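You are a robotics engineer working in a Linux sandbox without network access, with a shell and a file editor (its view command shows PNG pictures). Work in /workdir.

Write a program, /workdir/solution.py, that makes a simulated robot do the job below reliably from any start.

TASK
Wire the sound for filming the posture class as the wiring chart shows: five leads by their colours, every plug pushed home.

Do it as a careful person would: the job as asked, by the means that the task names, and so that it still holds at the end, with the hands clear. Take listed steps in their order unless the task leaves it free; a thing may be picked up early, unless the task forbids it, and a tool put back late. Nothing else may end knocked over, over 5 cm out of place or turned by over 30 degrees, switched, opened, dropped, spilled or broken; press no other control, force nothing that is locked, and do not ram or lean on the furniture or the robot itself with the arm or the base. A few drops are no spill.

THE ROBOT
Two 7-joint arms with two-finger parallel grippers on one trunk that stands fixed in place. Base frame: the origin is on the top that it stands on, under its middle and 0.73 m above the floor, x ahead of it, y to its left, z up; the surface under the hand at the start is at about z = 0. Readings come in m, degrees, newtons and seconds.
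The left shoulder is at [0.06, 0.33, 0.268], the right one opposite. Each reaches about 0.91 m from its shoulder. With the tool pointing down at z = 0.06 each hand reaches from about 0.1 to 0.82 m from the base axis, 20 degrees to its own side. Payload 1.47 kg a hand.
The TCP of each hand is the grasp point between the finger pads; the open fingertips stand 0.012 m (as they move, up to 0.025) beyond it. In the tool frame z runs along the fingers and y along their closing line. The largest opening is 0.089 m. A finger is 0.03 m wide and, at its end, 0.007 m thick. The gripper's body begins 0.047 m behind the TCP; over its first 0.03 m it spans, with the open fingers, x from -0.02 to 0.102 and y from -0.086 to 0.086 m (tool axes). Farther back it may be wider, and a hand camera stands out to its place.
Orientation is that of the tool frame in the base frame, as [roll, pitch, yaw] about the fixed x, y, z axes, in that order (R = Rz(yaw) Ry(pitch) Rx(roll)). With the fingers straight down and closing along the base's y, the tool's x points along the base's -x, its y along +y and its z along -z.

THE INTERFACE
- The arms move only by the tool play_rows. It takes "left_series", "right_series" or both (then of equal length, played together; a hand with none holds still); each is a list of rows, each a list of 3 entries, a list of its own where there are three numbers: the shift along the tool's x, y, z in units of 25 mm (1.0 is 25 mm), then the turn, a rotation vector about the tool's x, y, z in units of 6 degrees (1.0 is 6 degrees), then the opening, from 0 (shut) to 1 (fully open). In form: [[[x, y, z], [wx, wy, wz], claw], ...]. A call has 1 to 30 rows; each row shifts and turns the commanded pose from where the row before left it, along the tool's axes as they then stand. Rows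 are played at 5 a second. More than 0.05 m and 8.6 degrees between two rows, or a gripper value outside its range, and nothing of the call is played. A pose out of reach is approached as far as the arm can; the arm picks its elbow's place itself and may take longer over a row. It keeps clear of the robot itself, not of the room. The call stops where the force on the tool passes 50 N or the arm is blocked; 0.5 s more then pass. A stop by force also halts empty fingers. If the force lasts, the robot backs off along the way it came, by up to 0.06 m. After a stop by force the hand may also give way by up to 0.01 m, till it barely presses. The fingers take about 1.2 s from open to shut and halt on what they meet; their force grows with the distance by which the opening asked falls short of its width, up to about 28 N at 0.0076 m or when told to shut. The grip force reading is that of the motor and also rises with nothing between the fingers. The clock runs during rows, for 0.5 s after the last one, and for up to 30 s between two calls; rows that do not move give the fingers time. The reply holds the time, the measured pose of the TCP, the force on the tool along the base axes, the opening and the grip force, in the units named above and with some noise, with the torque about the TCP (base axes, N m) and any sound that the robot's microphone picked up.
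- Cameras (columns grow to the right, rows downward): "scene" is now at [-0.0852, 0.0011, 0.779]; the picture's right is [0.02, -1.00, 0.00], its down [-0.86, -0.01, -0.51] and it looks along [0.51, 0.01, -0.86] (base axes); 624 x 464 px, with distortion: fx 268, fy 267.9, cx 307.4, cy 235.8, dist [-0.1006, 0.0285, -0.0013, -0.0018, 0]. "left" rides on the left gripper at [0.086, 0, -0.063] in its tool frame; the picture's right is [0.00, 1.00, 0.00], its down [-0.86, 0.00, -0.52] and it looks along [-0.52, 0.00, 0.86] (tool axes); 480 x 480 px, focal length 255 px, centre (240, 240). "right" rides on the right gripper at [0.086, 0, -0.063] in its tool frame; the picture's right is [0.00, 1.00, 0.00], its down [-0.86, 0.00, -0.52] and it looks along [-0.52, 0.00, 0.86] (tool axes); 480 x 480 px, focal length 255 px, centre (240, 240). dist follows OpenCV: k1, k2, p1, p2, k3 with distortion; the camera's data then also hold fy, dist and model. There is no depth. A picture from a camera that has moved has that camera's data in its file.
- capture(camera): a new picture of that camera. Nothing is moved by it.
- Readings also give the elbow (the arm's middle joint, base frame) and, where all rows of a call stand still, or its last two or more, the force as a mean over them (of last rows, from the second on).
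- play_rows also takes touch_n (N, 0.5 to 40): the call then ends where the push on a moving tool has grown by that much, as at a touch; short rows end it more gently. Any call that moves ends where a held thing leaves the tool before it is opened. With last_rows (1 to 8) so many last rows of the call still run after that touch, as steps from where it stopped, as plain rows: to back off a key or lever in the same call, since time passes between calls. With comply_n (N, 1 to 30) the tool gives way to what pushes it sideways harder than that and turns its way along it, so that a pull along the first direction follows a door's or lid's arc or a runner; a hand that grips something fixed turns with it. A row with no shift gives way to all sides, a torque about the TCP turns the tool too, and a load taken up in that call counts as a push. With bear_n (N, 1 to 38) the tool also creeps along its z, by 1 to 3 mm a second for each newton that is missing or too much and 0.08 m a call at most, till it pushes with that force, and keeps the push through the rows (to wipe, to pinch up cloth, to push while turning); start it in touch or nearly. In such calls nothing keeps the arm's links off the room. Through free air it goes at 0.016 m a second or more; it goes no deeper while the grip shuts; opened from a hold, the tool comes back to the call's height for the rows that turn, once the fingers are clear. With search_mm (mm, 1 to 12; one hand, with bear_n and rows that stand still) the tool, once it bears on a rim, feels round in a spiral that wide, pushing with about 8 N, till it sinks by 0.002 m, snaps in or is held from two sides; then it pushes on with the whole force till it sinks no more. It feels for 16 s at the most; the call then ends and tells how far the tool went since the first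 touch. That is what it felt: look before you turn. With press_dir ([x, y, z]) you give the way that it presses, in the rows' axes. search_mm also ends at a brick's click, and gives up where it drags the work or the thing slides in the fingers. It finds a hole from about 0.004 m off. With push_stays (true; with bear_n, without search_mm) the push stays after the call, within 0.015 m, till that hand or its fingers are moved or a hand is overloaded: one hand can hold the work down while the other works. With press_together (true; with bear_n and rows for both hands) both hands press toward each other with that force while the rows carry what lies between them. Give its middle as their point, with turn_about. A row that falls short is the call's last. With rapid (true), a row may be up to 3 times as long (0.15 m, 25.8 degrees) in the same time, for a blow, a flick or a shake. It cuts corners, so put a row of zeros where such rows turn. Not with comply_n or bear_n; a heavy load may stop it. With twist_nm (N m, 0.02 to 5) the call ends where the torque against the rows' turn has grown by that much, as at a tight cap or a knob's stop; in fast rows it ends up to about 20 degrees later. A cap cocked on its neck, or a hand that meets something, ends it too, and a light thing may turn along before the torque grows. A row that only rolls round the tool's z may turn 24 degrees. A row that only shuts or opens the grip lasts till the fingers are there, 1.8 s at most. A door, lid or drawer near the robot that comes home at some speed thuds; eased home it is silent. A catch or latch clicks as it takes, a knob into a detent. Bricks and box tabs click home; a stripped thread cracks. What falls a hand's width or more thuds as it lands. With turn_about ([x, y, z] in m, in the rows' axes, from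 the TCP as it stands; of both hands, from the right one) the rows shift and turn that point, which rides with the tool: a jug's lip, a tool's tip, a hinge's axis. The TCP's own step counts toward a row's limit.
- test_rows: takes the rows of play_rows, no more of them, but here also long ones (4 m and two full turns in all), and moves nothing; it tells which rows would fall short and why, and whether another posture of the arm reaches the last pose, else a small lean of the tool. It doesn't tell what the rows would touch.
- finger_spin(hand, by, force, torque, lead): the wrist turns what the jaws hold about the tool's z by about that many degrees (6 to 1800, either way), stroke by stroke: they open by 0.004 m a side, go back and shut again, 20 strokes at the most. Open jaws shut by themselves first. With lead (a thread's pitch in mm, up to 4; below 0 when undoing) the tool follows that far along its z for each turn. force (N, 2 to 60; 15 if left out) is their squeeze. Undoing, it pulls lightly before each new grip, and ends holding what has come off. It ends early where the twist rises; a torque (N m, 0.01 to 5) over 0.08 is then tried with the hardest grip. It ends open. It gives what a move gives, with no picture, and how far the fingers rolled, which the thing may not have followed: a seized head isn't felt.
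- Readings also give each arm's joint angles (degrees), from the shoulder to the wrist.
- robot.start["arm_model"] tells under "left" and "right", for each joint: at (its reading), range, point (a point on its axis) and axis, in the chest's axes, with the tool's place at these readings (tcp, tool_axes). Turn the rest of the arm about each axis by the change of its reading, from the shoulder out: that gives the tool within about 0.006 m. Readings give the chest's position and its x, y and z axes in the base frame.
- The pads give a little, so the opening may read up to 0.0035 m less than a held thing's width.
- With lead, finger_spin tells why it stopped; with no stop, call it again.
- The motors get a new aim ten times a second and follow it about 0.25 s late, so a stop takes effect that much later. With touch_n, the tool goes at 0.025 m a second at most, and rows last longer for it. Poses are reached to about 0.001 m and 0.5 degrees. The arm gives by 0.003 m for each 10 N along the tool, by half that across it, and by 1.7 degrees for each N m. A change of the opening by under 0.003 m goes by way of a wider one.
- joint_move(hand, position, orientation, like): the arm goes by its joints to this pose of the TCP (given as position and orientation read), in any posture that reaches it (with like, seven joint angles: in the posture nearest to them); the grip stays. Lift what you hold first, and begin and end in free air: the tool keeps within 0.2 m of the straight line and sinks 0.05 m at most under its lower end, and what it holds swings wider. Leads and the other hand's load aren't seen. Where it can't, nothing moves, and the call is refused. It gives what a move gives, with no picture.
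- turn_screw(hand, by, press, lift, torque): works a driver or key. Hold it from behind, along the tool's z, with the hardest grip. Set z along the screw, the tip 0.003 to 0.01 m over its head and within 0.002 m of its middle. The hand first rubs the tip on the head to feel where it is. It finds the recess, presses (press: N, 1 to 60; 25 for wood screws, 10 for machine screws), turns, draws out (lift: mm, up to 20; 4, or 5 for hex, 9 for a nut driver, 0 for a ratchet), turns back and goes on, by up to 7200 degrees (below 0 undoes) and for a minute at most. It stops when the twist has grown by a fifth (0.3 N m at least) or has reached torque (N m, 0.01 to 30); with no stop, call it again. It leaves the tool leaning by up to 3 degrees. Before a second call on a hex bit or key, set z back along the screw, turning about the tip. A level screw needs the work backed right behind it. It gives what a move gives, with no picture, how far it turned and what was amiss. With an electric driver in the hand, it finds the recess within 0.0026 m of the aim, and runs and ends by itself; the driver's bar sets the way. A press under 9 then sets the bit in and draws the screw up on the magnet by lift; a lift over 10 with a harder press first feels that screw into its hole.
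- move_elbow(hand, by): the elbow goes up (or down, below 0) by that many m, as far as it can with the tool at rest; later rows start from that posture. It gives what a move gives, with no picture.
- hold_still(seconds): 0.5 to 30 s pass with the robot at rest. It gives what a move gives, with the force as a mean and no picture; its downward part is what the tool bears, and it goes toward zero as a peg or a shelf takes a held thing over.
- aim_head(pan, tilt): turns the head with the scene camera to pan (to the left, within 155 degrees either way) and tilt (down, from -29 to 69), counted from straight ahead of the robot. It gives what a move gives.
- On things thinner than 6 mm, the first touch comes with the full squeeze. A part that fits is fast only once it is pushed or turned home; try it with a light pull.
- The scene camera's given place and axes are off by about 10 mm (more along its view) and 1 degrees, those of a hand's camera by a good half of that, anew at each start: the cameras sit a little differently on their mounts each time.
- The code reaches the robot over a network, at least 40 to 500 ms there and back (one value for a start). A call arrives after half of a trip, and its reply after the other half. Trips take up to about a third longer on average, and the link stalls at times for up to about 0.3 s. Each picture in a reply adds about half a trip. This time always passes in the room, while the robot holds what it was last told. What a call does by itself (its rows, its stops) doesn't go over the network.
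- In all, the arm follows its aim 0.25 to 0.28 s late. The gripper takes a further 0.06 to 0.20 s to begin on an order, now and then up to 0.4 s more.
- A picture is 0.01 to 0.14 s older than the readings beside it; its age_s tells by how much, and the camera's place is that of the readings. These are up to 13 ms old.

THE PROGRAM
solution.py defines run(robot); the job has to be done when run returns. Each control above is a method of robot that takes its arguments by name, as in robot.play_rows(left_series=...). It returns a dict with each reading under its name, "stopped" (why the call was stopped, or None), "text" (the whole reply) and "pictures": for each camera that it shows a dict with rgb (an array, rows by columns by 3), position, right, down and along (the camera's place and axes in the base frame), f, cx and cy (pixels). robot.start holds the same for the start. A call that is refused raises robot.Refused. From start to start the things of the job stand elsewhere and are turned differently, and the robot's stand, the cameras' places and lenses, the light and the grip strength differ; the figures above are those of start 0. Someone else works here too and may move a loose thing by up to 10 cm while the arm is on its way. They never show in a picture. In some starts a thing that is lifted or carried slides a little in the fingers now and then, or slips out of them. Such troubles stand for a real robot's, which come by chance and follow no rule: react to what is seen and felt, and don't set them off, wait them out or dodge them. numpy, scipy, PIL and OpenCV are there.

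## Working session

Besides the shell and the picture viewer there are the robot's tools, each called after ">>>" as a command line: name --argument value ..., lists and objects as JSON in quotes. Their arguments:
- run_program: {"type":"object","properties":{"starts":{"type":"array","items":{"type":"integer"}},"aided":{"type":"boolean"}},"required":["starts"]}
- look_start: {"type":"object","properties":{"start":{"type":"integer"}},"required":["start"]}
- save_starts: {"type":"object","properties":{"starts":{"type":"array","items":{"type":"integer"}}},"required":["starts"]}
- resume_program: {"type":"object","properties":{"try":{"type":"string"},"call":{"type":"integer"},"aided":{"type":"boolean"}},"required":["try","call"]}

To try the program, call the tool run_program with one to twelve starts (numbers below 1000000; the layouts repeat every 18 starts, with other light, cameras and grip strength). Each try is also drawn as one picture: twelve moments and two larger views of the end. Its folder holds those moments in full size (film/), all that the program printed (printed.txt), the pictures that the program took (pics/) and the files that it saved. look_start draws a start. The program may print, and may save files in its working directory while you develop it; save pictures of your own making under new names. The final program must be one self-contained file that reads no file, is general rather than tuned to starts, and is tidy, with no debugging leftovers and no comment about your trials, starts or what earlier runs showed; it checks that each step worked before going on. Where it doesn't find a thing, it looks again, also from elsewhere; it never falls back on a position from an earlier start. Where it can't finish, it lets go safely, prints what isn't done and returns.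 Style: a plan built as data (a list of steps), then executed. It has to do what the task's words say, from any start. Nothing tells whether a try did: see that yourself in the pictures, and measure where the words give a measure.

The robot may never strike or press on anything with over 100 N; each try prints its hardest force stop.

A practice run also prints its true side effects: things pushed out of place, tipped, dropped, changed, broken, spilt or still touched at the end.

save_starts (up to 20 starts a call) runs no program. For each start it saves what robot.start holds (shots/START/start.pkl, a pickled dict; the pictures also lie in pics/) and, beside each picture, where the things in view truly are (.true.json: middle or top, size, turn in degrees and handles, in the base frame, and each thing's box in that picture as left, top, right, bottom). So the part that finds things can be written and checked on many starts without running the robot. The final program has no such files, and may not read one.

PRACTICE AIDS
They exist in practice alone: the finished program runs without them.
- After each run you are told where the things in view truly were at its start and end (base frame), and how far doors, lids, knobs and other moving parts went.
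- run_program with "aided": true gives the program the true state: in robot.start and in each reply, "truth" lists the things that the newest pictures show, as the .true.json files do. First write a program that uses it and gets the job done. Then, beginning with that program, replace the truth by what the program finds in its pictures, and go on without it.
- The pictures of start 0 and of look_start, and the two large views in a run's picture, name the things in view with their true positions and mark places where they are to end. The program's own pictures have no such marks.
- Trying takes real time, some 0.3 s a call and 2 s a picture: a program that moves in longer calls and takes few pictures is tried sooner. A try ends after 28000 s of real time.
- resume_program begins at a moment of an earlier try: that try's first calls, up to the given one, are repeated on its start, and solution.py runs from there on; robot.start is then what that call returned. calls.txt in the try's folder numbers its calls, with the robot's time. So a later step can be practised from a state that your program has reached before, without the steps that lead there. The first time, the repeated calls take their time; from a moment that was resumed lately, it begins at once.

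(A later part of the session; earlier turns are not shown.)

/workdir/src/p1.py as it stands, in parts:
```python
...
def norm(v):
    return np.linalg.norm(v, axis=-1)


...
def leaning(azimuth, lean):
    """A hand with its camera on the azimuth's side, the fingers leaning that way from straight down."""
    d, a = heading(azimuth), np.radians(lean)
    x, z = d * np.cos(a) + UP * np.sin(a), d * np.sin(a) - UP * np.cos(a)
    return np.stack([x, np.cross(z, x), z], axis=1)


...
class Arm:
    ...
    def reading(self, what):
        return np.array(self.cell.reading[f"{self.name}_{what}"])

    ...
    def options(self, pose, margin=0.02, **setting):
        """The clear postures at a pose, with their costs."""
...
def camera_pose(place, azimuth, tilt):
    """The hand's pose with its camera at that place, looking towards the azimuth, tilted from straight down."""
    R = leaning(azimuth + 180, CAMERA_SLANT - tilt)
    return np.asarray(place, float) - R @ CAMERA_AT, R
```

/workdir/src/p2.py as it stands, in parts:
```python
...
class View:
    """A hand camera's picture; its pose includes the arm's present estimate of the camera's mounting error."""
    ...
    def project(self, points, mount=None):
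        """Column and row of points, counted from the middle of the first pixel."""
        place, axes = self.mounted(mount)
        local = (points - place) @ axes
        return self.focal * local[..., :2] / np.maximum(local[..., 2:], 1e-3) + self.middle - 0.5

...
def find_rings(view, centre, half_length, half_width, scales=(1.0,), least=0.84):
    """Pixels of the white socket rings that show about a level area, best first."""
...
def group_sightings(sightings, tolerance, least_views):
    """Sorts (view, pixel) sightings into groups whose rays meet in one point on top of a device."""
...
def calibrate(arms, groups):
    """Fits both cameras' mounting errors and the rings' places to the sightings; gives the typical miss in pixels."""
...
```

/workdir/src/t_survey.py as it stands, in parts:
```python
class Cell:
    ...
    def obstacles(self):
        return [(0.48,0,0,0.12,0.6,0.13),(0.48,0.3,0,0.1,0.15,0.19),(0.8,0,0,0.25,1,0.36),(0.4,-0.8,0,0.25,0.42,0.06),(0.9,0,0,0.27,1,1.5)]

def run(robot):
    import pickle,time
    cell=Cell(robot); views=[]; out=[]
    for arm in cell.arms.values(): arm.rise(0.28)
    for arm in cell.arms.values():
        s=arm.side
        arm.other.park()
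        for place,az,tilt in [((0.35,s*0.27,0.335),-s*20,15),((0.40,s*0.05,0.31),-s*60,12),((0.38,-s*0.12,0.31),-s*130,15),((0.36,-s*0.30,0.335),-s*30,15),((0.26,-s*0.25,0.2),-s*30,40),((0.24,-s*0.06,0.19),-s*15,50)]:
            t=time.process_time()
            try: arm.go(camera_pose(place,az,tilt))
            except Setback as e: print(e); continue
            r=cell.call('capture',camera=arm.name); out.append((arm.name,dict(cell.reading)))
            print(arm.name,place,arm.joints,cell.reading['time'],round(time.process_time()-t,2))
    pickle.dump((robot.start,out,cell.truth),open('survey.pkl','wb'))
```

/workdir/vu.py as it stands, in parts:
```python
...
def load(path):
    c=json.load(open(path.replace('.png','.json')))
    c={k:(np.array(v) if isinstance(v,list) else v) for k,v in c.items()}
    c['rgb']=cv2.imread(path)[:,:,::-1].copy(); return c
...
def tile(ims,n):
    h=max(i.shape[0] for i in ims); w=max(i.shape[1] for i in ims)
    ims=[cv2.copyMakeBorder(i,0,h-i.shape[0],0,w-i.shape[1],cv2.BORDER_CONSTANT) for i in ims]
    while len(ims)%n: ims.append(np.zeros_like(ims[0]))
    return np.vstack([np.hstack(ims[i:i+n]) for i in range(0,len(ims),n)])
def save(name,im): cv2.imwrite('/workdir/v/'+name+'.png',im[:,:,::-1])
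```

View /workdir/v/a.png

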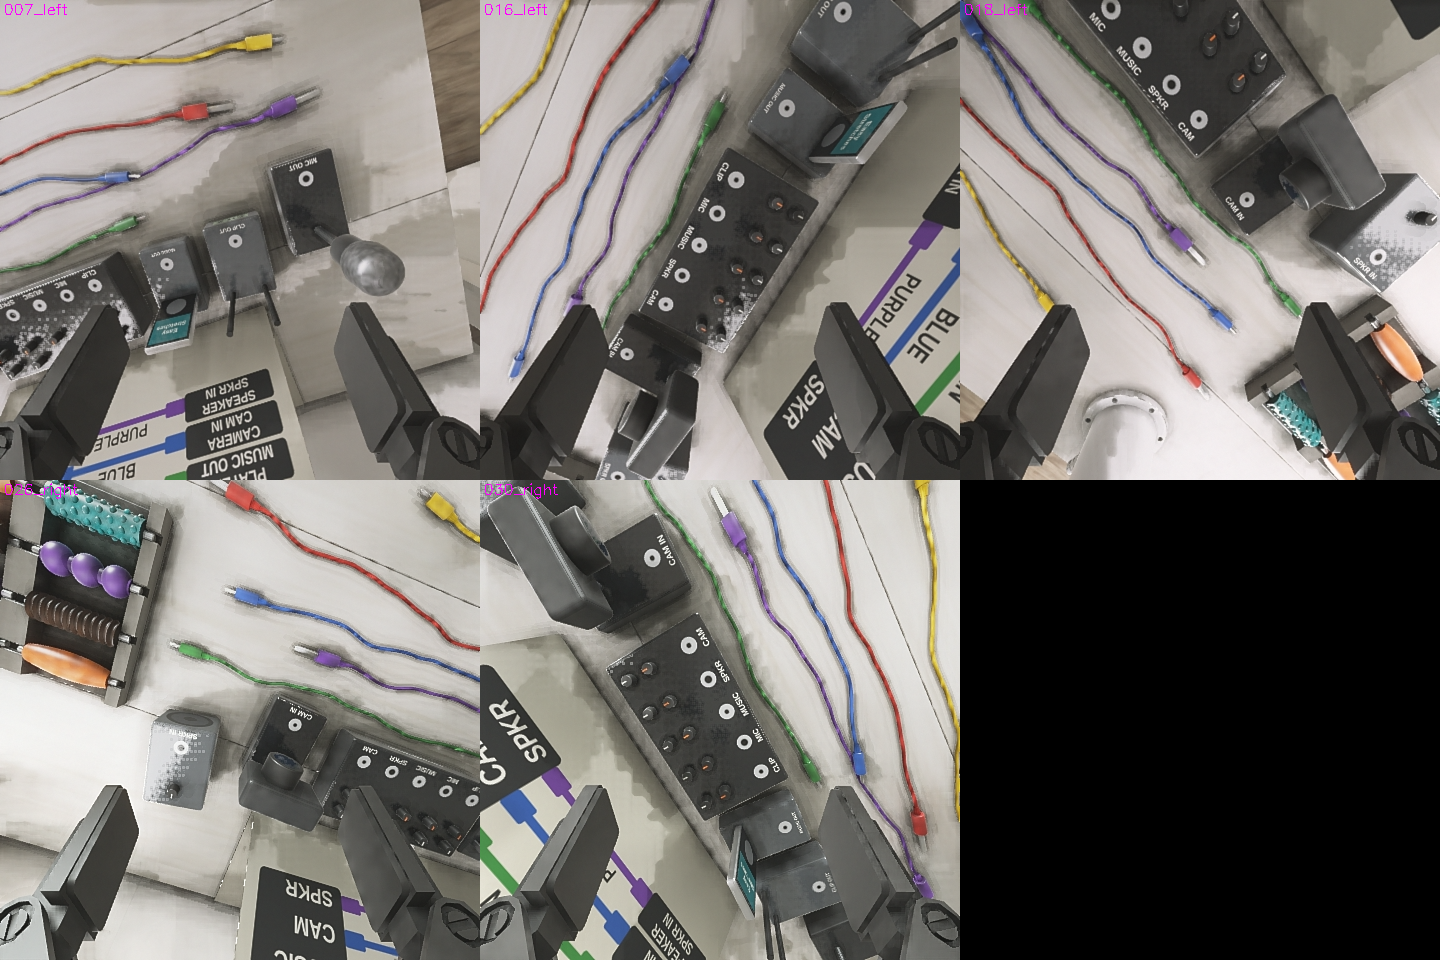

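```bash
cd /workdir && cat > off.py <<'E'
import pickle,numpy as np,types,time,cv2
from vu import save,tile
np.set_printoptions(precision=4,suppress=True,linewidth=170)
def module(*parts):
    m=types.ModuleType('m'); import sys; sys.modules['m']=m
    exec(compile(''.join(open('/workdir/src/%s.py'%p).read() for p in parts),'sol','exec'),m.__dict__); return m
class FakeRobot:
    class Refused(Exception): pass
    def __init__(s,start): s.start=start
def survey(m,path):
    start,out,truth=pickle.load(open(path,'rb'))
    cell=m.Cell(FakeRobot(start)); views=[]
    for h in m.HANDS: views.append(m.View(start['pictures'][h],cell.arms[h]))
    for h,r in out:
        cell.reading=r; views.append(m.View(r['pictures'][h],cell.arms[h]))
    return cell,views,truth
E
cat > t4.py <<'E'
from off import *
import sys
m=module('p1','p2','t_survey')
cell,views,truth=survey(m,sys.argv[1]+'/survey.pkl')
t=time.time()
S=[(v,p) for v in views for p in m.find_rings(v,np.array([0.45,0,0.045]),0.15,0.55,scales=(0.93,1.1))]
print(len(S),time.time()-t)
ims=[]
for v in views:
    im=v.rgb.copy()
    for w,p in S:
        if w is v: cv2.circle(im,tuple(int(round(x)) for x in p),10,(255,0,255),1)
    ims.append(im)
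save('a',tile(ims,4))
arms=list(cell.arms.values())
for tol in (0.014,0.004):
    G=m.group_sightings(S,tol,2)
    print(m.calibrate(arms,G),[a.mount*[1e3,1e3,1e3,57,57,57] for a in arms],time.time()-t)
G=m.group_sightings(S,0.002,2)
for p,s in sorted(G,key=lambda g:-g[0][1]): print(p,len(s),np.array([np.linalg.norm(v.project(p)-q) for v,q in s]).round(2))
E
python3 t4.py runs/007_start6; python3 t4.py runs/007_start0
```

```text
46 1.5104033946990967
0.057747347712250985 [array([-2.5935,  1.246 , -6.0636, -0.177 , -0.0687, -0.0878]), array([ 3.1018,  2.1683, -2.0788, -0.1137, -0.0625, -0.2345])] 1.722578763961792
0.057747349371055634 [array([-2.5935,  1.246 , -6.0636, -0.177 , -0.0687, -0.0878]), array([ 3.1018,  2.1683, -2.0788, -0.1137, -0.0625, -0.2345])] 1.7603185176849365
[0.4965 0.2788 0.0422] 4 [0.09 0.11 0.08 0.08]
[0.3665 0.2027 0.04  ] 3 [0.14 0.07 0.03]
[0.3747 0.1133 0.0321] 4 [0.13 0.09 0.05 0.02]
[0.3501 0.0238 0.0491] 6 [0.16 0.02 0.11 0.12 0.07 0.14]
[ 0.3511 -0.0143  0.0493] 7 [0.29 0.18 0.16 0.09 0.04 0.11 0.05]
[ 0.352  -0.0523  0.0492] 6 [0.15 0.19 0.09 0.04 0.01 0.1 ]
[ 0.353  -0.0904  0.0491] 6 [0.17 0.19 0.17 0.07 0.11 0.1 ]
[ 0.3539 -0.1284  0.0488] 5 [0.17 0.34 0.07 0.12 0.05]
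[ 0.3653 -0.2355  0.0306] 3 [0.07 0.07 0.03]
41 1.4771764278411865
0.06397571343832453 [array([ 1.9929, -2.2419,  5.5797, -0.0088,  0.4226,  0.4739]), array([-0.604 , -3.9368,  1.9585,  0.0558,  0.1178, -0.0971])] 1.6646592617034912
0.06397569839586481 [array([ 1.9929, -2.2419,  5.5797, -0.0088,  0.4226,  0.4739]), array([-0.604 , -3.9368,  1.9585,  0.0558,  0.1178, -0.0971])] 1.7010838985443115
[0.3838 0.3398 0.0421] 2 [0.09 0.1 ]
[0.4249 0.2416 0.0369] 3 [0.37 0.37 0.04]
[0.4246 0.1509 0.0308] 4 [0.26 0.3  0.1  0.08]
[0.4152 0.0656 0.0466] 4 [0.19 0.25 0.15 0.14]
[0.4151 0.0276 0.0464] 6 [0.15 0.12 0.19 0.16 0.02 0.09]
[ 0.415  -0.0103  0.0462] 6 [0.2  0.18 0.05 0.14 0.04 0.08]
[ 0.4151 -0.0483  0.0463] 5 [0.13 0.16 0.03 0.06 0.06]
[ 0.415  -0.0862  0.0461] 5 [0.2  0.17 0.15 0.08 0.09]
[ 0.4046 -0.1775  0.0279] 5 [0.4  0.32 0.21 0.15 0.16]
```

View /workdir/v/a.png

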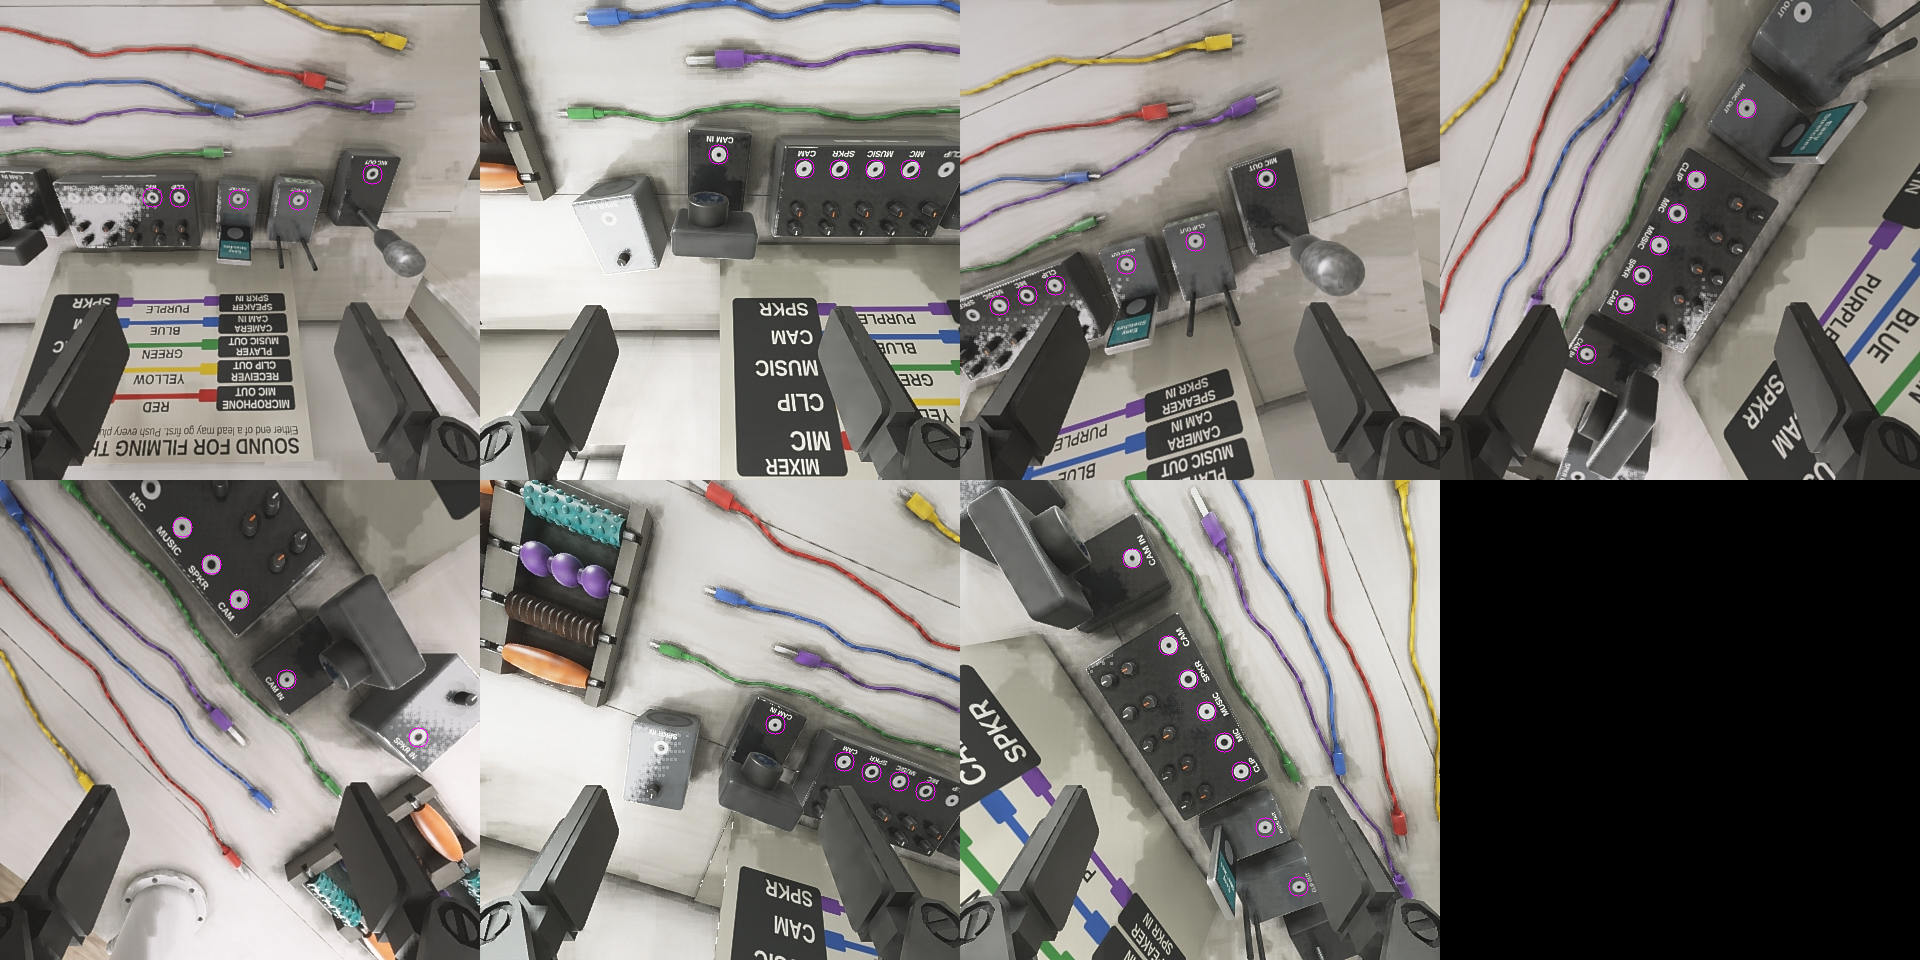

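```bash
cd /workdir
python3 - <<'E'
s=open('src/t_survey.py').read()
i=s.index("        return [(0.48"); j=s.index("\n",i)
s=s[:i]+"        return [(0.46,0,0,0.14,0.55,0.12),(0.48,0.33,0,0.12,0.18,0.19),(0.78,0,0,0.25,1,0.28),(0.4,-0.8,0,0.25,0.42,0.06),(0.9,0,0,0.25,1,1.5)]"+s[j:]
i=s.index("[((0.35"); j=s.index(":\n",i)
s=s[:i]+"[((0.40,s*0.42,0.34),-s*70,12),((0.33,s*0.25,0.34),0,10),((0.38,s*0.04,0.31),s*50,10),((0.17,-s*0.04,0.21),s*25,58),((0.2,s*0.1,0.33),0,5)]"+s[j:]
s=s.replace("print(arm.name,place,arm.joints,cell.reading['time'],round(time.process_time()-t,2))","")
open('src/t_survey.py','w').write(s)
E
cat src/p1.py src/p2.py src/t_survey.py > solution.py
cat > t5.py <<'E'
from off import *
m=module('p1','p2','t_survey')
start=pickle.load(open('shots/0/start.pkl','rb'))
cell=m.Cell(FakeRobot(start))
for arm in cell.arms.values():
    s=arm.side
    o=arm.other
    q,c=o.options((np.array([0.24,-0.6*s,0.33]),m.leaning(0,0)),other_at=np.array([0,-60,0,60,0,90,0.]))
    cell.reading={**start,o.name+'_joint angles':q[c.argmin()]}
    for place,az,tilt in [((0.40,s*0.42,0.34),-s*70,12),((0.33,s*0.25,0.34),0,10),((0.38,s*0.04,0.31),s*50,10),((0.38,s*0.04,0.31),-s*60,10),((0.17,-s*0.04,0.21),s*25,58),((0.17,s*0.04,0.21),-s*25,58),((0.2,s*0.1,0.33),0,5),((0.2,-s*0.2,0.33),0,5),((0.2,-s*0.2,0.33),-s*90,5),((0.2,s*0.2,0.33),-s*90,5)]:
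        q,c=arm.options(m.camera_pose(place,az,tilt))
        print(arm.name,place,az,tilt,len(q),(c.min().round(1),q[c.argmin()].round()) if len(q) else '')
E
python3 t5.py
```

```text
left (0.4, 0.42, 0.34) -70 12 0 
left (0.33, 0.25, 0.34) 0 10 73 (np.float64(2.0), array([  98.,  -40.,  -70.,  120.,  -24.,   95., -139.]))
left (0.38, 0.04, 0.31) 50 10 62 (np.float64(0.2), array([  28.,   -2.,   -4.,  122.,   22.,   68., -115.]))
left (0.38, 0.04, 0.31) -60 10 25 (np.float64(1.9), array([ 83.,  28., -46.,  89.,  11.,  91., 155.]))
left (0.17, -0.04, 0.21) 25 58 28 (np.float64(0.5), array([ 69., -12.,   3., 138., -30.,  61., -67.]))
left (0.17, 0.04, 0.21) -25 58 32 (np.float64(1.6), array([  75.,  -25.,  -11.,  154.,  -39.,   36., -112.]))
left (0.2, 0.1, 0.33) 0 5 47 (np.float64(0.7), array([  56.,  -18.,  -16.,  133.,   12.,   84., -142.]))
left (0.2, -0.2, 0.33) 0 5 23 (np.float64(0.4), array([  54.,   28.,    9.,   79.,   19.,   86., -121.]))
left (0.2, -0.2, 0.33) -90 5 0 
left (0.2, 0.2, 0.33) -90 5 34 (np.float64(1.1), array([ 32., -33.,  27., 142.,  -1.,  89., 143.]))
right (0.4, -0.42, 0.34) 70 12 0 
right (0.33, -0.25, 0.34) 0 10 77 (np.float64(2.0), array([  98.,  -40.,  -70.,  120.,  -24.,   95., -139.]))
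right (0.38, -0.04, 0.31) -50 10 66 (np.float64(0.2), array([  28.,   -2.,   -4.,  122.,   22.,   68., -115.]))
right (0.38, -0.04, 0.31) 60 10 25 (np.float64(1.9), array([ 83.,  28., -46.,  89.,  11.,  91., 155.]))
right (0.17, 0.04, 0.21) -25 58 29 (np.float64(0.5), array([ 69., -12.,   3., 138., -30.,  61., -67.]))
right (0.17, -0.04, 0.21) 25 58 33 (np.float64(1.6), array([  75.,  -25.,  -11.,  154.,  -39.,   36., -112.]))
right (0.2, -0.1, 0.33) 0 5 51 (np.float64(0.7), array([  56.,  -18.,  -16.,  133.,   12.,   84., -142.]))
right (0.2, 0.2, 0.33) 0 5 25 (np.float64(0.4), array([  54.,   28.,    9.,   79.,   19.,   86., -121.]))
right (0.2, 0.2, 0.33) 90 5 0 
right (0.2, -0.2, 0.33) 90 5 38 (np.float64(1.1), array([ 32., -33.,  27., 142.,  -1.,  89., 143.]))
```

```bash
cd /workdir && python3 - <<'E'
s=open('t5.py').read()
i=s.index("[((0.40"); j=s.index(":\n",i)
s=s[:i]+"[((0.44,s*0.40,0.35),s*60,0),((0.44,s*0.40,0.35),s*90,0),((0.42,s*0.40,0.35),s*120,5),((0.42,s*0.40,0.35),s*30,0),((0.42,s*0.40,0.35),-s*120,10)]"+s[j:]
open('t5.py','w').write(s)
E
python3 t5.py | head -5
python3 - <<'E'
s=open('/workdir/src/t_survey.py').read()
i=s.index("[((0.40"); j=s.index(":\n",i)
s=s[:i]+"[((0.33,s*0.25,0.34),0,10),((0.44,s*0.40,0.35),s*90,0),((0.38,s*0.04,0.31),s*50,10),((0.17,-s*0.04,0.21),s*25,58),((0.2,-s*0.2,0.33),0,5)]"+s[j:]
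open('/workdir/src/t_survey.py','w').write(s)
E
cat src/p1.py src/p2.py src/t_survey.py > solution.py
```

```text
left (0.44, 0.4, 0.35) 60 0 0 
left (0.44, 0.4, 0.35) 90 0 0 
left (0.42, 0.4, 0.35) 120 5 65 (np.float64(0.4), array([ -27.,  -24.,   -6.,  138.,   25.,   69., -103.]))
left (0.42, 0.4, 0.35) 30 0 0 
left (0.42, 0.4, 0.35) -120 10 45 (np.float64(0.7), array([  7., -36.,   2., 147., -21.,  62.,  77.]))
```

```bash
cd /workdir && sed -i 's/((0.44,s\*0.40,0.35),s\*90,0)/((0.42,s*0.40,0.35),s*120,5)/' src/t_survey.py && cat src/p1.py src/p2.py src/t_survey.py > solution.py
```

```text
(no output)
```

>>> run_program --starts '[0,1,5,6,10,13,16]' --aided true

```text
start 0: the program ran to its end; ended at 43 s after 31 calls; force stops 0; side effects: none; picture: runs/008_start0/film.png
truly, at the start (base frame, m): red lead middle [0.231, -0.038, 0.003]; red plug middle [0.273, 0.26, 0.007], turned -11.0 degrees; red plug middle [0.193, -0.337, 0.007], turned 171.0 degrees; yellow lead middle [0.179, 0.111, 0.003]; yellow plug middle [0.231, 0.344, 0.006], turned 3.0 degrees; yellow plug middle [0.127, -0.122, 0.006], turned -5.0 degrees; green lead middle [0.365, -0.107, 0.003]; green plug middle [0.362, 0.118, 0.006], turned 4.0 degrees; green plug middle [0.366, -0.33, 0.006], turned 176.0 degrees; blue lead middle [0.278, -0.074, 0.003]; blue plug middle [0.307, 0.136, 0.009], turned 4.0 degrees; blue plug middle [0.284, -0.287, 0.006], turned -179.0 degrees; purple lead middle [0.309, 0.09, 0.003]; purple plug middle [0.301, 0.357, 0.008], turned 179.0 degrees; purple plug middle [0.317, -0.177, 0.008], turned 166.0 degrees; video camera middle [0.436, -0.179, 0.058], turned -93.0 degrees
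truly, at the end (base frame, m): red lead middle [0.231, -0.038, 0.003]; red plug middle [0.273, 0.26, 0.007], turned -11.0 degrees; red plug middle [0.193, -0.337, 0.007], turned 171.0 degrees; yellow lead middle [0.179, 0.111, 0.003]; yellow plug middle [0.231, 0.344, 0.006], turned 3.0 degrees; yellow plug middle [0.127, -0.122, 0.006], turned -5.0 degrees; green lead middle [0.365, -0.107, 0.003]; green plug middle [0.362, 0.118, 0.006], turned 4.0 degrees; green plug middle [0.366, -0.33, 0.006], turned 176.0 degrees; blue lead middle [0.278, -0.074, 0.003]; blue plug middle [0.307, 0.136, 0.009], turned 4.0 degrees; blue plug middle [0.284, -0.287, 0.006], turned -179.0 degrees; purple lead middle [0.309, 0.09, 0.003]; purple plug middle [0.301, 0.357, 0.008], turned 179.0 degrees; purple plug middle [0.317, -0.177, 0.008], turned 166.0 degrees; desk microphone middle [0.415, 0.34, 0.093], turned -92.0 degrees
the right arm has no clear way to [ 0.27 -0.    0.19]

start 1: the program ran to its end; ended at 47 s after 30 calls; force stops 0; side effects: none; picture: runs/008_start1/film.png
truly, at the start (base frame, m): red lead middle [0.26, -0.084, 0.003]; red plug middle [0.28, 0.217, 0.007], turned 170.0 degrees; red plug middle [0.251, -0.385, 0.008], turned 163.0 degrees; yellow lead middle [0.233, 0.11, 0.003]; yellow plug middle [0.295, 0.339, 0.006], turned -9.0 degrees; yellow plug middle [0.173, -0.12, 0.006], turned 148.0 degrees; green lead middle [0.355, -0.095, 0.003]; green plug middle [0.348, 0.13, 0.006], turned 5.0 degrees; green plug middle [0.361, -0.318, 0.006], turned 178.0 degrees; blue lead middle [0.2, -0.101, 0.004]; blue plug middle [0.099, 0.08, 0.006], turned -134.0 degrees; blue plug middle [0.229, -0.309, 0.006], turned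 -1.0 degrees; purple lead middle [0.316, -0.04, 0.003]; purple plug middle [0.326, 0.227, 0.007], turned 177.0 degrees; purple plug middle [0.309, -0.307, 0.007], turned -1.0 degrees; video camera middle [0.452, -0.245, 0.058], turned -83.0 degrees
truly, at the end (base frame, m): red lead middle [0.26, -0.084, 0.003]; red plug middle [0.28, 0.217, 0.007], turned 170.0 degrees; red plug middle [0.251, -0.385, 0.008], turned 163.0 degrees; yellow lead middle [0.233, 0.11, 0.003]; yellow plug middle [0.295, 0.339, 0.006], turned -9.0 degrees; yellow plug middle [0.173, -0.12, 0.006], turned 148.0 degrees; green lead middle [0.355, -0.095, 0.003]; green plug middle [0.348, 0.13, 0.006], turned 5.0 degrees; green plug middle [0.361, -0.318, 0.006], turned 178.0 degrees; blue lead middle [0.2, -0.101, 0.004]; blue plug middle [0.099, 0.08, 0.006], turned -134.0 degrees; blue plug middle [0.229, -0.309, 0.006], turned -1.0 degrees; purple lead middle [0.316, -0.04, 0.003]; purple plug middle [0.326, 0.227, 0.007], turned 177.0 degrees; purple plug middle [0.309, -0.307, 0.007], turned -1.0 degrees; sound mixer middle [0.438, -0.061, 0.03], turned -82.0 degrees
the right arm has no clear way to [ 0.27 -0.    0.19]
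the right arm has no clear way to [0.25 0.2  0.24]

start 5: the program ran to its end; ended at 46 s after 28 calls; force stops 0; side effects: none; picture: runs/008_start5/film.png
truly, at the start (base frame, m): red lead middle [0.271, -0.037, 0.003]; red plug middle [0.252, 0.265, 0.007], turned 4.0 degrees; red plug middle [0.288, -0.338, 0.007], turned -178.0 degrees; yellow lead middle [0.163, -0.014, 0.003]; yellow plug middle [0.119, 0.221, 0.006], turned 27.0 degrees; yellow plug middle [0.207, -0.249, 0.006], turned 18.0 degrees; green lead middle [0.359, -0.101, 0.003]; green plug middle [0.362, 0.123, 0.006], turned 2.0 degrees; green plug middle [0.355, -0.325, 0.006], turned 175.0 degrees; blue lead middle [0.243, -0.116, 0.003]; blue plug middle [0.251, 0.098, 0.006], turned 176.0 degrees; blue plug middle [0.238, -0.33, 0.006], turned 1.0 degrees; purple lead middle [0.312, 0.059, 0.003]; purple plug middle [0.293, 0.325, 0.008], turned -178.0 degrees; purple plug middle [0.332, -0.207, 0.008], turned 170.0 degrees; video camera middle [0.435, -0.24, 0.058], turned -89.0 degrees
truly, at the end (base frame, m): red lead middle [0.271, -0.037, 0.003]; red plug middle [0.252, 0.265, 0.007], turned 4.0 degrees; red plug middle [0.288, -0.338, 0.007], turned -178.0 degrees; yellow lead middle [0.163, -0.014, 0.003]; yellow plug middle [0.119, 0.221, 0.006], turned 27.0 degrees; yellow plug middle [0.207, -0.249, 0.006], turned 18.0 degrees; green lead middle [0.359, -0.101, 0.003]; green plug middle [0.362, 0.123, 0.006], turned 2.0 degrees; green plug middle [0.355, -0.325, 0.006], turned 175.0 degrees; blue lead middle [0.243, -0.116, 0.003]; blue plug middle [0.251, 0.098, 0.006], turned 176.0 degrees; blue plug middle [0.238, -0.33, 0.006], turned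 1.0 degrees; purple lead middle [0.312, 0.059, 0.003]; purple plug middle [0.293, 0.325, 0.008], turned -178.0 degrees; purple plug middle [0.332, -0.207, 0.008], turned 170.0 degrees; sound mixer middle [0.443, -0.058, 0.03], turned -89.0 degrees
the right arm has no clear way to [ 0.27 -0.    0.19]
the right arm has no clear way to [0.25 0.2  0.24]

start 6: the program ran to its end; ended at 43 s after 29 calls; force stops 0; side effects: none; picture: runs/008_start6/film.png
truly, at the start (base frame, m): red lead middle [0.238, -0.01, 0.003]; red plug middle [0.237, 0.292, 0.007], turned 1.0 degrees; red plug middle [0.237, -0.312, 0.007], turned 179.0 degrees; yellow lead middle [0.14, -0.069, 0.003]; yellow plug middle [0.109, 0.168, 0.006], turned 23.0 degrees; yellow plug middle [0.171, -0.306, 0.006], turned 15.0 degrees; green lead middle [0.3, -0.099, 0.004]; green plug middle [0.3, 0.125, 0.006], turned -8.0 degrees; green plug middle [0.31, -0.322, 0.006], turned 179.0 degrees; blue lead middle [0.203, -0.08, 0.003]; blue plug middle [0.204, 0.134, 0.006], turned 178.0 degrees; blue plug middle [0.204, -0.294, 0.006], turned 3.0 degrees; purple lead middle [0.327, 0.048, 0.004]; purple plug middle [0.385, 0.308, 0.008], turned -61.0 degrees; purple plug middle [0.274, -0.213, 0.008], turned 0.0 degrees; music player middle [0.399, 0.107, 0.054], turned -103.0 degrees
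truly, at the end (base frame, m): red lead middle [0.238, -0.01, 0.003]; red plug middle [0.237, 0.292, 0.007], turned 1.0 degrees; red plug middle [0.237, -0.312, 0.007], turned 179.0 degrees; yellow lead middle [0.14, -0.069, 0.003]; yellow plug middle [0.109, 0.168, 0.006], turned 23.0 degrees; yellow plug middle [0.171, -0.306, 0.006], turned 15.0 degrees; green lead middle [0.3, -0.099, 0.004]; green plug middle [0.3, 0.125, 0.006], turned -8.0 degrees; green plug middle [0.31, -0.322, 0.006], turned 179.0 degrees; blue lead middle [0.203, -0.08, 0.003]; blue plug middle [0.204, 0.134, 0.006], turned 178.0 degrees; blue plug middle [0.204, -0.294, 0.006], turned 3.0 degrees; purple lead middle [0.327, 0.048, 0.004]; purple plug middle [0.385, 0.308, 0.008], turned -61.0 degrees; purple plug middle [0.274, -0.213, 0.008], turned 0.0 degrees; sound mixer middle [0.382, -0.051, 0.031], turned -89.0 degrees
the right arm has no clear way to [ 0.27 -0.    0.19]
the right arm has no clear way to [0.25 0.2  0.24]

start 10: the program ran to its end; ended at 41 s after 30 calls; force stops 0; side effects: none; picture: runs/008_start10/film.png
truly, at the start (base frame, m): red lead middle [0.321, -0.073, 0.003]; red plug middle [0.286, 0.226, 0.007], turned 9.0 degrees; red plug middle [0.369, -0.37, 0.007], turned -172.0 degrees; yellow lead middle [0.17, 0.067, 0.003]; yellow plug middle [0.205, 0.298, 0.006], turned 19.0 degrees; yellow plug middle [0.049, -0.12, 0.006], turned -54.0 degrees; green lead middle [0.349, -0.003, 0.003]; green plug middle [0.333, 0.219, 0.006], turned -10.0 degrees; green plug middle [0.359, -0.224, 0.006], turned 171.0 degrees; blue lead middle [0.208, -0.068, 0.003]; blue plug middle [0.261, 0.139, 0.006], turned 165.0 degrees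; blue plug middle [0.157, -0.276, 0.006], turned -12.0 degrees; purple lead middle [0.356, 0.065, 0.004]; purple plug middle [0.386, 0.326, 0.007], turned -4.0 degrees; purple plug middle [0.312, -0.196, 0.007], turned 178.0 degrees; video camera middle [0.446, -0.235, 0.058], turned -90.0 degrees
truly, at the end (base frame, m): red lead middle [0.321, -0.073, 0.003]; red plug middle [0.286, 0.226, 0.007], turned 9.0 degrees; yellow lead middle [0.17, 0.067, 0.003]; yellow plug middle [0.205, 0.298, 0.006], turned 19.0 degrees; yellow plug middle [0.049, -0.12, 0.006], turned -54.0 degrees; green lead middle [0.349, -0.003, 0.003]; green plug middle [0.333, 0.219, 0.006], turned -10.0 degrees; green plug middle [0.359, -0.224, 0.006], turned 171.0 degrees; blue lead middle [0.208, -0.068, 0.003]; blue plug middle [0.261, 0.139, 0.006], turned 165.0 degrees; blue plug middle [0.157, -0.276, 0.006], turned -12.0 degrees; purple lead middle [0.356, 0.065, 0.004]; purple plug middle [0.386, 0.326, 0.007], turned -4.0 degrees; purple plug middle [0.312, -0.196, 0.007], turned 178.0 degrees; clip microphone receiver middle [0.447, 0.209, 0.057], turned -93.0 degrees; music player middle [0.458, 0.105, 0.054], turned -82.0 degrees
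the right arm has no clear way to [ 0.27 -0.    0.19]

start 13: the program ran to its end; ended at 46 s after 33 calls; force stops 0; side effects: none; picture: runs/008_start13/film.png
truly, at the start (base frame, m): red lead middle [0.285, -0.061, 0.004]; red plug middle [0.289, 0.24, 0.007], turned 179.0 degrees; red plug middle [0.29, -0.361, 0.007], turned 2.0 degrees; yellow lead middle [0.199, -0.069, 0.003]; yellow plug middle [0.229, 0.168, 0.006], turned 166.0 degrees; yellow plug middle [0.17, -0.306, 0.006], turned -4.0 degrees; green lead middle [0.361, -0.121, 0.003]; green plug middle [0.372, 0.103, 0.006], turned 0.0 degrees; green plug middle [0.348, -0.344, 0.006], turned 173.0 degrees; blue lead middle [0.225, -0.133, 0.004]; blue plug middle [0.184, 0.076, 0.006], turned -156.0 degrees; blue plug middle [0.236, -0.345, 0.006], turned 2.0 degrees; purple lead middle [0.285, -0.159, 0.003]; purple plug middle [0.31, 0.106, 0.007], turned 1.0 degrees; purple plug middle [0.248, -0.423, 0.007], turned 174.0 degrees; video camera middle [0.435, -0.268, 0.058], turned -92.0 degrees
truly, at the end (base frame, m): red lead middle [0.285, -0.061, 0.004]; red plug middle [0.289, 0.24, 0.007], turned 179.0 degrees; red plug middle [0.29, -0.361, 0.007], turned 2.0 degrees; yellow lead middle [0.199, -0.069, 0.003]; yellow plug middle [0.229, 0.168, 0.006], turned 166.0 degrees; yellow plug middle [0.17, -0.306, 0.006], turned -4.0 degrees; green lead middle [0.361, -0.121, 0.003]; green plug middle [0.372, 0.103, 0.006], turned 0.0 degrees; green plug middle [0.348, -0.344, 0.006], turned 173.0 degrees; blue lead middle [0.225, -0.133, 0.004]; blue plug middle [0.184, 0.076, 0.006], turned -156.0 degrees; blue plug middle [0.236, -0.345, 0.006],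 turned 2.0 degrees; purple lead middle [0.285, -0.159, 0.003]; purple plug middle [0.31, 0.106, 0.007], turned 1.0 degrees; purple plug middle [0.248, -0.423, 0.007], turned 174.0 degrees; desk microphone middle [0.465, 0.25, 0.093], turned -101.0 degrees
the right arm has no clear way to [ 0.27 -0.    0.19]

start 16: the program ran to its end; ended at 50 s after 28 calls; force stops 0; side effects: none; picture: runs/008_start16/film.png
truly, at the start (base frame, m): red lead middle [0.243, -0.057, 0.003]; red plug middle [0.277, 0.244, 0.007], turned -5.0 degrees; red plug middle [0.206, -0.357, 0.007], turned 172.0 degrees; yellow lead middle [0.2, 0.076, 0.003]; yellow plug middle [0.186, 0.315, 0.006], turned 5.0 degrees; yellow plug middle [0.214, -0.162, 0.006], turned -165.0 degrees; green lead middle [0.377, -0.092, 0.003]; green plug middle [0.357, 0.132, 0.006], turned 6.0 degrees; green plug middle [0.396, -0.314, 0.007], turned -139.0 degrees; blue lead middle [0.223, -0.111, 0.004]; blue plug middle [0.35, -0.054, 0.006], turned 57.0 degrees; blue plug middle [0.161, -0.303, 0.006], turned -12.0 degrees; purple lead middle [0.32, -0.028, 0.003]; purple plug middle [0.325, 0.239, 0.007], turned 178.0 degrees; purple plug middle [0.316, -0.295, 0.007], turned 0.0 degrees; music player middle [0.456, 0.102, 0.054], turned -92.0 degrees
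truly, at the end (base frame, m): red lead middle [0.243, -0.057, 0.003]; red plug middle [0.277, 0.244, 0.007], turned -5.0 degrees; red plug middle [0.206, -0.357, 0.007], turned 172.0 degrees; yellow lead middle [0.2, 0.076, 0.003]; yellow plug middle [0.186, 0.315, 0.006], turned 5.0 degrees; yellow plug middle [0.214, -0.162, 0.006], turned -165.0 degrees; green lead middle [0.377, -0.092, 0.003]; green plug middle [0.357, 0.132, 0.006], turned 6.0 degrees; green plug middle [0.396, -0.314, 0.007], turned -139.0 degrees; blue lead middle [0.223, -0.111, 0.004]; blue plug middle [0.35, -0.054, 0.006], turned 57.0 degrees; blue plug middle [0.161, -0.303, 0.006], turned -12.0 degrees; purple lead middle [0.32, -0.028, 0.003]; purple plug middle [0.325, 0.239, 0.007], turned 178.0 degrees; purple plug middle [0.316, -0.295, 0.007], turned 0.0 degrees; sound mixer middle [0.444, -0.059, 0.03], turned -90.0 degrees
the right arm has no clear way to [ 0.27 -0.    0.19]
the right arm has no clear way to [0.25 0.2  0.24]
```

```bash
cd /workdir && for s in 1 5 6 10 13 16 0; do python3 t4.py runs/008_start$s | tail -n +3 | cut -c1-150 | sed 's/array//g'; done; python3 - <<'E'
import pickle
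s,o,t=pickle.load(open('/workdir/runs/008_start1/survey.pkl','rb'))
print(o[-1][1]['left_joint angles'],o[0][1]['right_joint angles'])
E
```

```text
0.08695872576451791 [([ 0.5218, -0.0252, -0.9886,  0.7003, -0.1452,  0.7813]), ([3.6428, 0.6243, 4.3679, 0.233 , 0.2025, 0.1307])] 3.0620403
[0.3918 0.2964 0.0425] 4 [0.25 0.17 0.25 0.09]
[0.4131 0.2051 0.0384] 5 [0.28 0.12 0.17 0.11 0.18]
[0.426  0.1008 0.0325] 5 [0.2  0.11 0.14 0.08 0.1 ]
[0.397  0.01   0.0484] 7 [0.44 0.34 0.19 0.14 0.26 0.11 0.03]
[ 0.4023 -0.0276  0.0484] 6 [0.33 0.26 0.31 0.24 0.1  0.03]
[ 0.4077 -0.0652  0.0483] 6 [0.46 0.23 0.33 0.26 0.24 0.05]
[ 0.413  -0.1029  0.0485] 6 [0.31 0.37 0.35 0.15 0.19 0.12]
[ 0.4182 -0.1406  0.0484] 6 [0.3  0.23 0.23 0.31 0.33 0.1 ]
[ 0.4215 -0.2491  0.0296] 5 [0.05 0.24 0.1  0.1  0.02]
[ 0.4158 -0.3453  0.0698] 2 [0.01 0.03]
0.11553784470387995 [([-5.8861,  2.6674,  2.3552,  0.5583, -0.5131,  0.0885]), ([-0.1944,  5.9482, -0.9137,  0.0755, -0.4024,  0.245 ])] 2.8
[0.4829 0.3082 0.0429] 4 [0.19 0.05 0.12 0.18]
[0.4226 0.2011 0.0388] 6 [0.27 0.28 0.33 0.12 0.15 0.32]
[0.4326 0.105  0.033 ] 6 [0.32 0.13 0.17 0.2  0.33 0.05]
[0.4105 0.0173 0.0493] 6 [0.4  0.31 0.22 0.34 0.09 0.02]
[ 0.4115 -0.0207  0.0492] 7 [0.64 0.35 0.17 0.38 0.33 0.19 0.16]
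[ 0.4122 -0.0587  0.0491] 6 [0.3  0.36 0.09 0.25 0.18 0.15]
[ 0.4131 -0.0967  0.0492] 6 [0.18 0.24 0.18 0.24 0.37 0.09]
[ 0.4139 -0.1347  0.0493] 6 [0.27 0.36 0.16 0.3  0.14 0.08]
[ 0.4032 -0.2414  0.0323] 5 [0.27 0.18 0.34 0.19 0.14]
[ 0.4123 -0.346   0.0724] 2 [0.24 0.21]
0.09829280644774485 [([-1.9757,  0.2137, -5.6682, -0.2217, -0.1769, -0.1333]), ([ 7.4394,  1.8869, -3.3747, -0.0522, -0.6136, -0.2811])] 2.9
[0.4954 0.2783 0.0425] 4 [0.25 0.23 0.28 0.29]
[0.3658 0.2023 0.0401] 5 [0.34 0.3  0.12 0.08 0.03]
[0.3741 0.113  0.0323] 6 [0.36 0.25 0.07 0.16 0.3  0.03]
[0.3496 0.0239 0.0494] 7 [0.39 0.25 0.06 0.07 0.12 0.04 0.06]
[ 0.3504 -0.0141  0.0495] 7 [0.38 0.12 0.16 0.13 0.03 0.14 0.14]
[ 0.3514 -0.052   0.0495] 6 [0.19 0.04 0.12 0.15 0.06 0.07]
[ 0.3523 -0.0899  0.0496] 7 [0.29 0.12 0.12 0.24 0.29 0.06 0.26]
[ 0.3532 -0.1279  0.0496] 8 [0.42 0.25 0.16 0.5  0.37 0.23 0.16 0.19]
[ 0.3644 -0.2349  0.0306] 4 [0.43 0.41 0.35 0.17]
[ 0.3663 -0.3434  0.0691] 3 [0.4  0.28 0.17]
0.11675839730654047 [([-3.9674, -3.8853,  1.5491, -0.2572, -0.0798, -0.0873]), ([ 0.6435,  0.4059,  6.2074, -0.3396, -0.3812, -0.0535])] 3.3
[0.4791 0.3016 0.043 ] 6 [0.2  0.39 0.27 0.15 0.1  0.19]
[0.4206 0.2102 0.039 ] 6 [0.32 0.33 0.26 0.1  0.27 0.23]
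[0.4324 0.1019 0.0329] 6 [0.32 0.22 0.24 0.31 0.26 0.07]
[0.4235 0.0172 0.0489] 5 [0.26 0.09 0.1  0.05 0.07]
[ 0.4202 -0.0206  0.0487] 6 [0.31 0.26 0.38 0.13 0.24 0.23]
[ 0.4165 -0.0586  0.0488] 6 [0.21 0.3  0.23 0.25 0.31 0.24]
[ 0.413  -0.0963  0.0488] 6 [0.29 0.29 0.05 0.25 0.15 0.08]
[ 0.4094 -0.1341  0.0488] 6 [0.31 0.28 0.17 0.23 0.19 0.15]
[ 0.4147 -0.2346  0.0311] 5 [0.45 0.35 0.5  0.05 0.03]
0.09213271244450993 [([-1.433 ,  2.13  ,  5.6293,  0.2219, -0.5166,  0.5839]), ([ 2.2244, -3.6502, -2.6234,  0.0099, -0.3614, -0.2967])] 3.1
[0.4342 0.2556 0.0424] 6 [0.4  0.65 0.39 0.42 0.07 0.23]
[0.4251 0.1468 0.0387] 7 [0.53 0.43 0.43 0.21 0.33 0.26 0.14]
[0.4276 0.0508 0.0324] 4 [0.19 0.19 0.2  0.08]
[ 0.4133 -0.0265  0.0488] 5 [0.26 0.27 0.24 0.11 0.06]
[ 0.4128 -0.0646  0.0489] 7 [0.53 0.19 0.39 0.35 0.13 0.14 0.17]
[ 0.4122 -0.1026  0.049 ] 7 [0.42 0.22 0.14 0.14 0.12 0.27 0.2 ]
[ 0.4115 -0.1405  0.0493] 7 [0.39 0.43 0.21 0.14 0.21 0.28 0.04]
[ 0.4108 -0.1784  0.0495] 7 [0.26 0.23 0.27 0.17 0.05 0.06 0.1 ]
[ 0.4032 -0.2668  0.0318] 5 [0.25 0.27 0.08 0.06 0.13]
[ 0.5422 -0.3469  0.0715] 2 [0.1  0.12]
0.09250898099895721 [([ 4.9842,  5.8897,  0.1643, -0.1279, -0.0356,  0.539 ]), ([-1.9582, -2.6603, -3.7628, -0.4837,  0.7199,  0.0655])] 2.9
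[0.4031 0.3081 0.0425] 4 [0.35 0.24 0.29 0.08]
[0.4205 0.2022 0.0386] 6 [0.35 0.33 0.23 0.09 0.09 0.05]
[0.4302 0.1033 0.0327] 5 [0.35 0.25 0.15 0.08 0.09]
[0.4133 0.0176 0.049 ] 7 [0.44 0.23 0.47 0.08 0.13 0.39 0.08]
[ 0.4131 -0.0205  0.049 ] 6 [0.33 0.14 0.21 0.17 0.07 0.22]
[ 0.413  -0.0585  0.0489] 6 [0.3  0.14 0.12 0.21 0.23 0.18]
[ 0.4129 -0.0965  0.0488] 7 [0.27 0.2  0.19 0.26 0.16 0.08 0.02]
[ 0.4128 -0.1345  0.0486] 6 [0.35 0.18 0.21 0.08 0.14 0.04]
[ 0.4039 -0.2272  0.0311] 5 [0.28 0.38 0.13 0.06 0.06]
[ 0.4861 -0.3368  0.0707] 3 [0.64 0.54 0.1 ]
0.10007983530849174 [([ 3.899 , -1.836 ,  3.5081, -0.0916,  0.1974,  0.4397]), ([ 0.5193, -1.9632, -0.3982,  0.1373, -0.0329, -0.148 ])] 3.2
[0.3842 0.3406 0.0428] 4 [0.18 0.2  0.1  0.03]
[0.4248 0.242  0.0387] 6 [0.26 0.21 0.28 0.24 0.06 0.02]
[0.4246 0.1512 0.0327] 7 [0.25 0.23 0.26 0.2  0.16 0.15 0.  ]
[0.4153 0.0658 0.0486] 7 [0.64 0.42 0.35 0.17 0.15 0.13 0.1 ]
[0.4151 0.0277 0.0489] 6 [0.29 0.19 0.24 0.15 0.25 0.08]
[ 0.4152 -0.0102  0.0487] 6 [0.4  0.21 0.32 0.22 0.27 0.14]
[ 0.415  -0.0482  0.0489] 5 [0.22 0.34 0.29 0.1  0.11]
[ 0.415  -0.0861  0.0489] 6 [0.35 0.29 0.21 0.19 0.03 0.07]
[ 0.4045 -0.1773  0.031 ] 6 [0.34 0.13 0.36 0.23 0.2  0.22]
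[ 0.4643 -0.2969  0.0715] 3 [0.11 0.02 0.06]
[-114.7, -43.3, 39.4, 126.4, 25.8, 89.9, 6.0] [-44.8, -30.3, -8.7, 127.9, -4.3, 82.3, 38.2]
```

```bash
cd /workdir && cat > t6.py <<'E'
from off import *
from scipy.optimize import least_squares
import sys
m=module('p1','p2','t_survey')
for st in (5,13,0):
    cell,views,truth=survey(m,'runs/008_start%d/survey.pkl'%st)
    S=[(v,p) for v in views for p in m.find_rings(v,np.array([0.45,0,0.045]),0.15,0.55,scales=(0.93,1.1))]
    arms=list(cell.arms.values())
    for tol in (0.014,0.004):
        G=m.group_sightings(S,tol,2); m.calibrate(arms,G)
    for mask in ([0,0,0,0],[1,0,0,0],[1,1,0,0],[1,1,1,1]):
        def res(x,det=False):
            r=[];d={}
            for k,(p,s) in enumerate(G):
                for v,q in s:
                    i=arms.index(v.arm); mo=x[i*10:i*10+10]
                    u=(v.project(x[20+3*k:23+3*k],mo[:6])+0.5-v.middle)/v.focal; e=mo[6:]*mask
                    u=u*(1+e[0]+e[1]*(u@u))+e[2:]
                    r.append(u*v.focal+v.middle-0.5-q); d.setdefault(views.index(v),[]).append(r[-1])
            return d if det else np.r_[np.ravel(r),x[:20]*10]
        x=np.concatenate([np.r_[a.mount,0,0,0,0] for a in arms]+[p for p,_ in G])
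        f=least_squares(res,x,x_scale=0.001)
        print(st,mask,np.sqrt(np.mean(f.fun[:-20]**2)).round(3),f.x[6:10],f.x[16:20],views[0].focal,views[1].focal)
        if sum(mask)==0: print({k:(np.mean(v,0).round(2).tolist(),np.std(v,0).mean().round(2).item()) for k,v in sorted(res(f.x,True).items())})
E
python3 t6.py
```

```text
5 [0, 0, 0, 0] 0.176 [ 0.  0. -0.  0.] [ 0. -0.  0.  0.] 255.4 255.4
{0: ([-0.13, -0.04], 0.06), 1: ([-0.08, 0.03], 0.11), 2: ([0.06, -0.25], 0.12), 3: ([-0.18, -0.15], 0.07), 4: ([0.18, 0.17], 0.1), 5: ([-0.26, 0.02], 0.09), 6: ([0.18, -0.01], 0.07), 7: ([0.01, -0.1], 0.11), 8: ([0.22, -0.22], 0.04), 9: ([-0.01, 0.09], 0.16)}
5 [1, 0, 0, 0] 0.176 [-0.0014 -0.     -0.      0.    ] [0.0008 0.     0.     0.    ] 255.4 255.4
5 [1, 1, 0, 0] 0.168 [-0.0023 -0.0001 -0.     -0.    ] [-0.0052 -0.0048 -0.     -0.    ] 255.4 255.4
5 [1, 1, 1, 1] 0.145 [0.0038 0.0005 0.0043 0.0044] [-0.0025 -0.0056 -0.0007  0.0058] 255.4 255.4
13 [0, 0, 0, 0] 0.188 [-0.  0.  0.  0.] [-0.  0. -0.  0.] 255.4 255.4
{0: ([-0.1, -0.12], 0.08), 1: ([-0.02, -0.25], 0.11), 2: ([-0.24, -0.36], 0.09), 3: ([0.14, 0.32], 0.04), 4: ([-0.17, 0.02], 0.15), 5: ([0.19, 0.16], 0.12), 6: ([0.22, -0.08], 0.08), 7: ([-0.21, 0.17], 0.09), 8: ([0.04, -0.04], 0.1), 9: ([0.14, 0.07], 0.07), 10: ([0.05, 0.07], 0.04)}
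13 [1, 0, 0, 0] 0.188 [-0.0016  0.     -0.     -0.    ] [-0.0002 -0.      0.      0.    ] 255.4 255.4
13 [1, 1, 0, 0] 0.187 [-0.0015 -0.0001 -0.      0.    ] [-0.0005  0.0014  0.     -0.    ] 255.4 255.4
13 [1, 1, 1, 1] 0.171 [-0.0039 -0.0027 -0.0025  0.003 ] [-0.0174  0.0016  0.0123 -0.0036] 255.4 255.4
0 [0, 0, 0, 0] 0.163 [-0.  0.  0. -0.] [-0.  0. -0.  0.] 255.4 255.4
{0: ([0.0, 0.01], 0.04), 1: ([-0.17, -0.11], 0.07), 2: ([-0.11, -0.21], 0.08), 3: ([-0.15, 0.08], 0.02), 4: ([-0.03, 0.15], 0.09), 5: ([0.1, 0.02], 0.06), 6: ([0.17, -0.13], 0.1), 7: ([0.13, -0.18], 0.08), 8: ([0.07, -0.05], 0.03), 9: ([0.14, 0.23], 0.09), 10: ([-0.33, -0.09], 0.13)}
0 [1, 0, 0, 0] 0.159 [-0.0001  0.     -0.     -0.    ] [-0.0115 -0.      0.      0.    ] 255.4 255.4
0 [1, 1, 0, 0] 0.158 [-0.0007 -0.001  -0.     -0.    ] [-0.0107 -0.0004 -0.     -0.    ] 255.4 255.4
0 [1, 1, 1, 1] 0.129 [-0.0001 -0.0016 -0.0013  0.0013] [-0.0066  0.0028  0.0092  0.0163] 255.4 255.4
```

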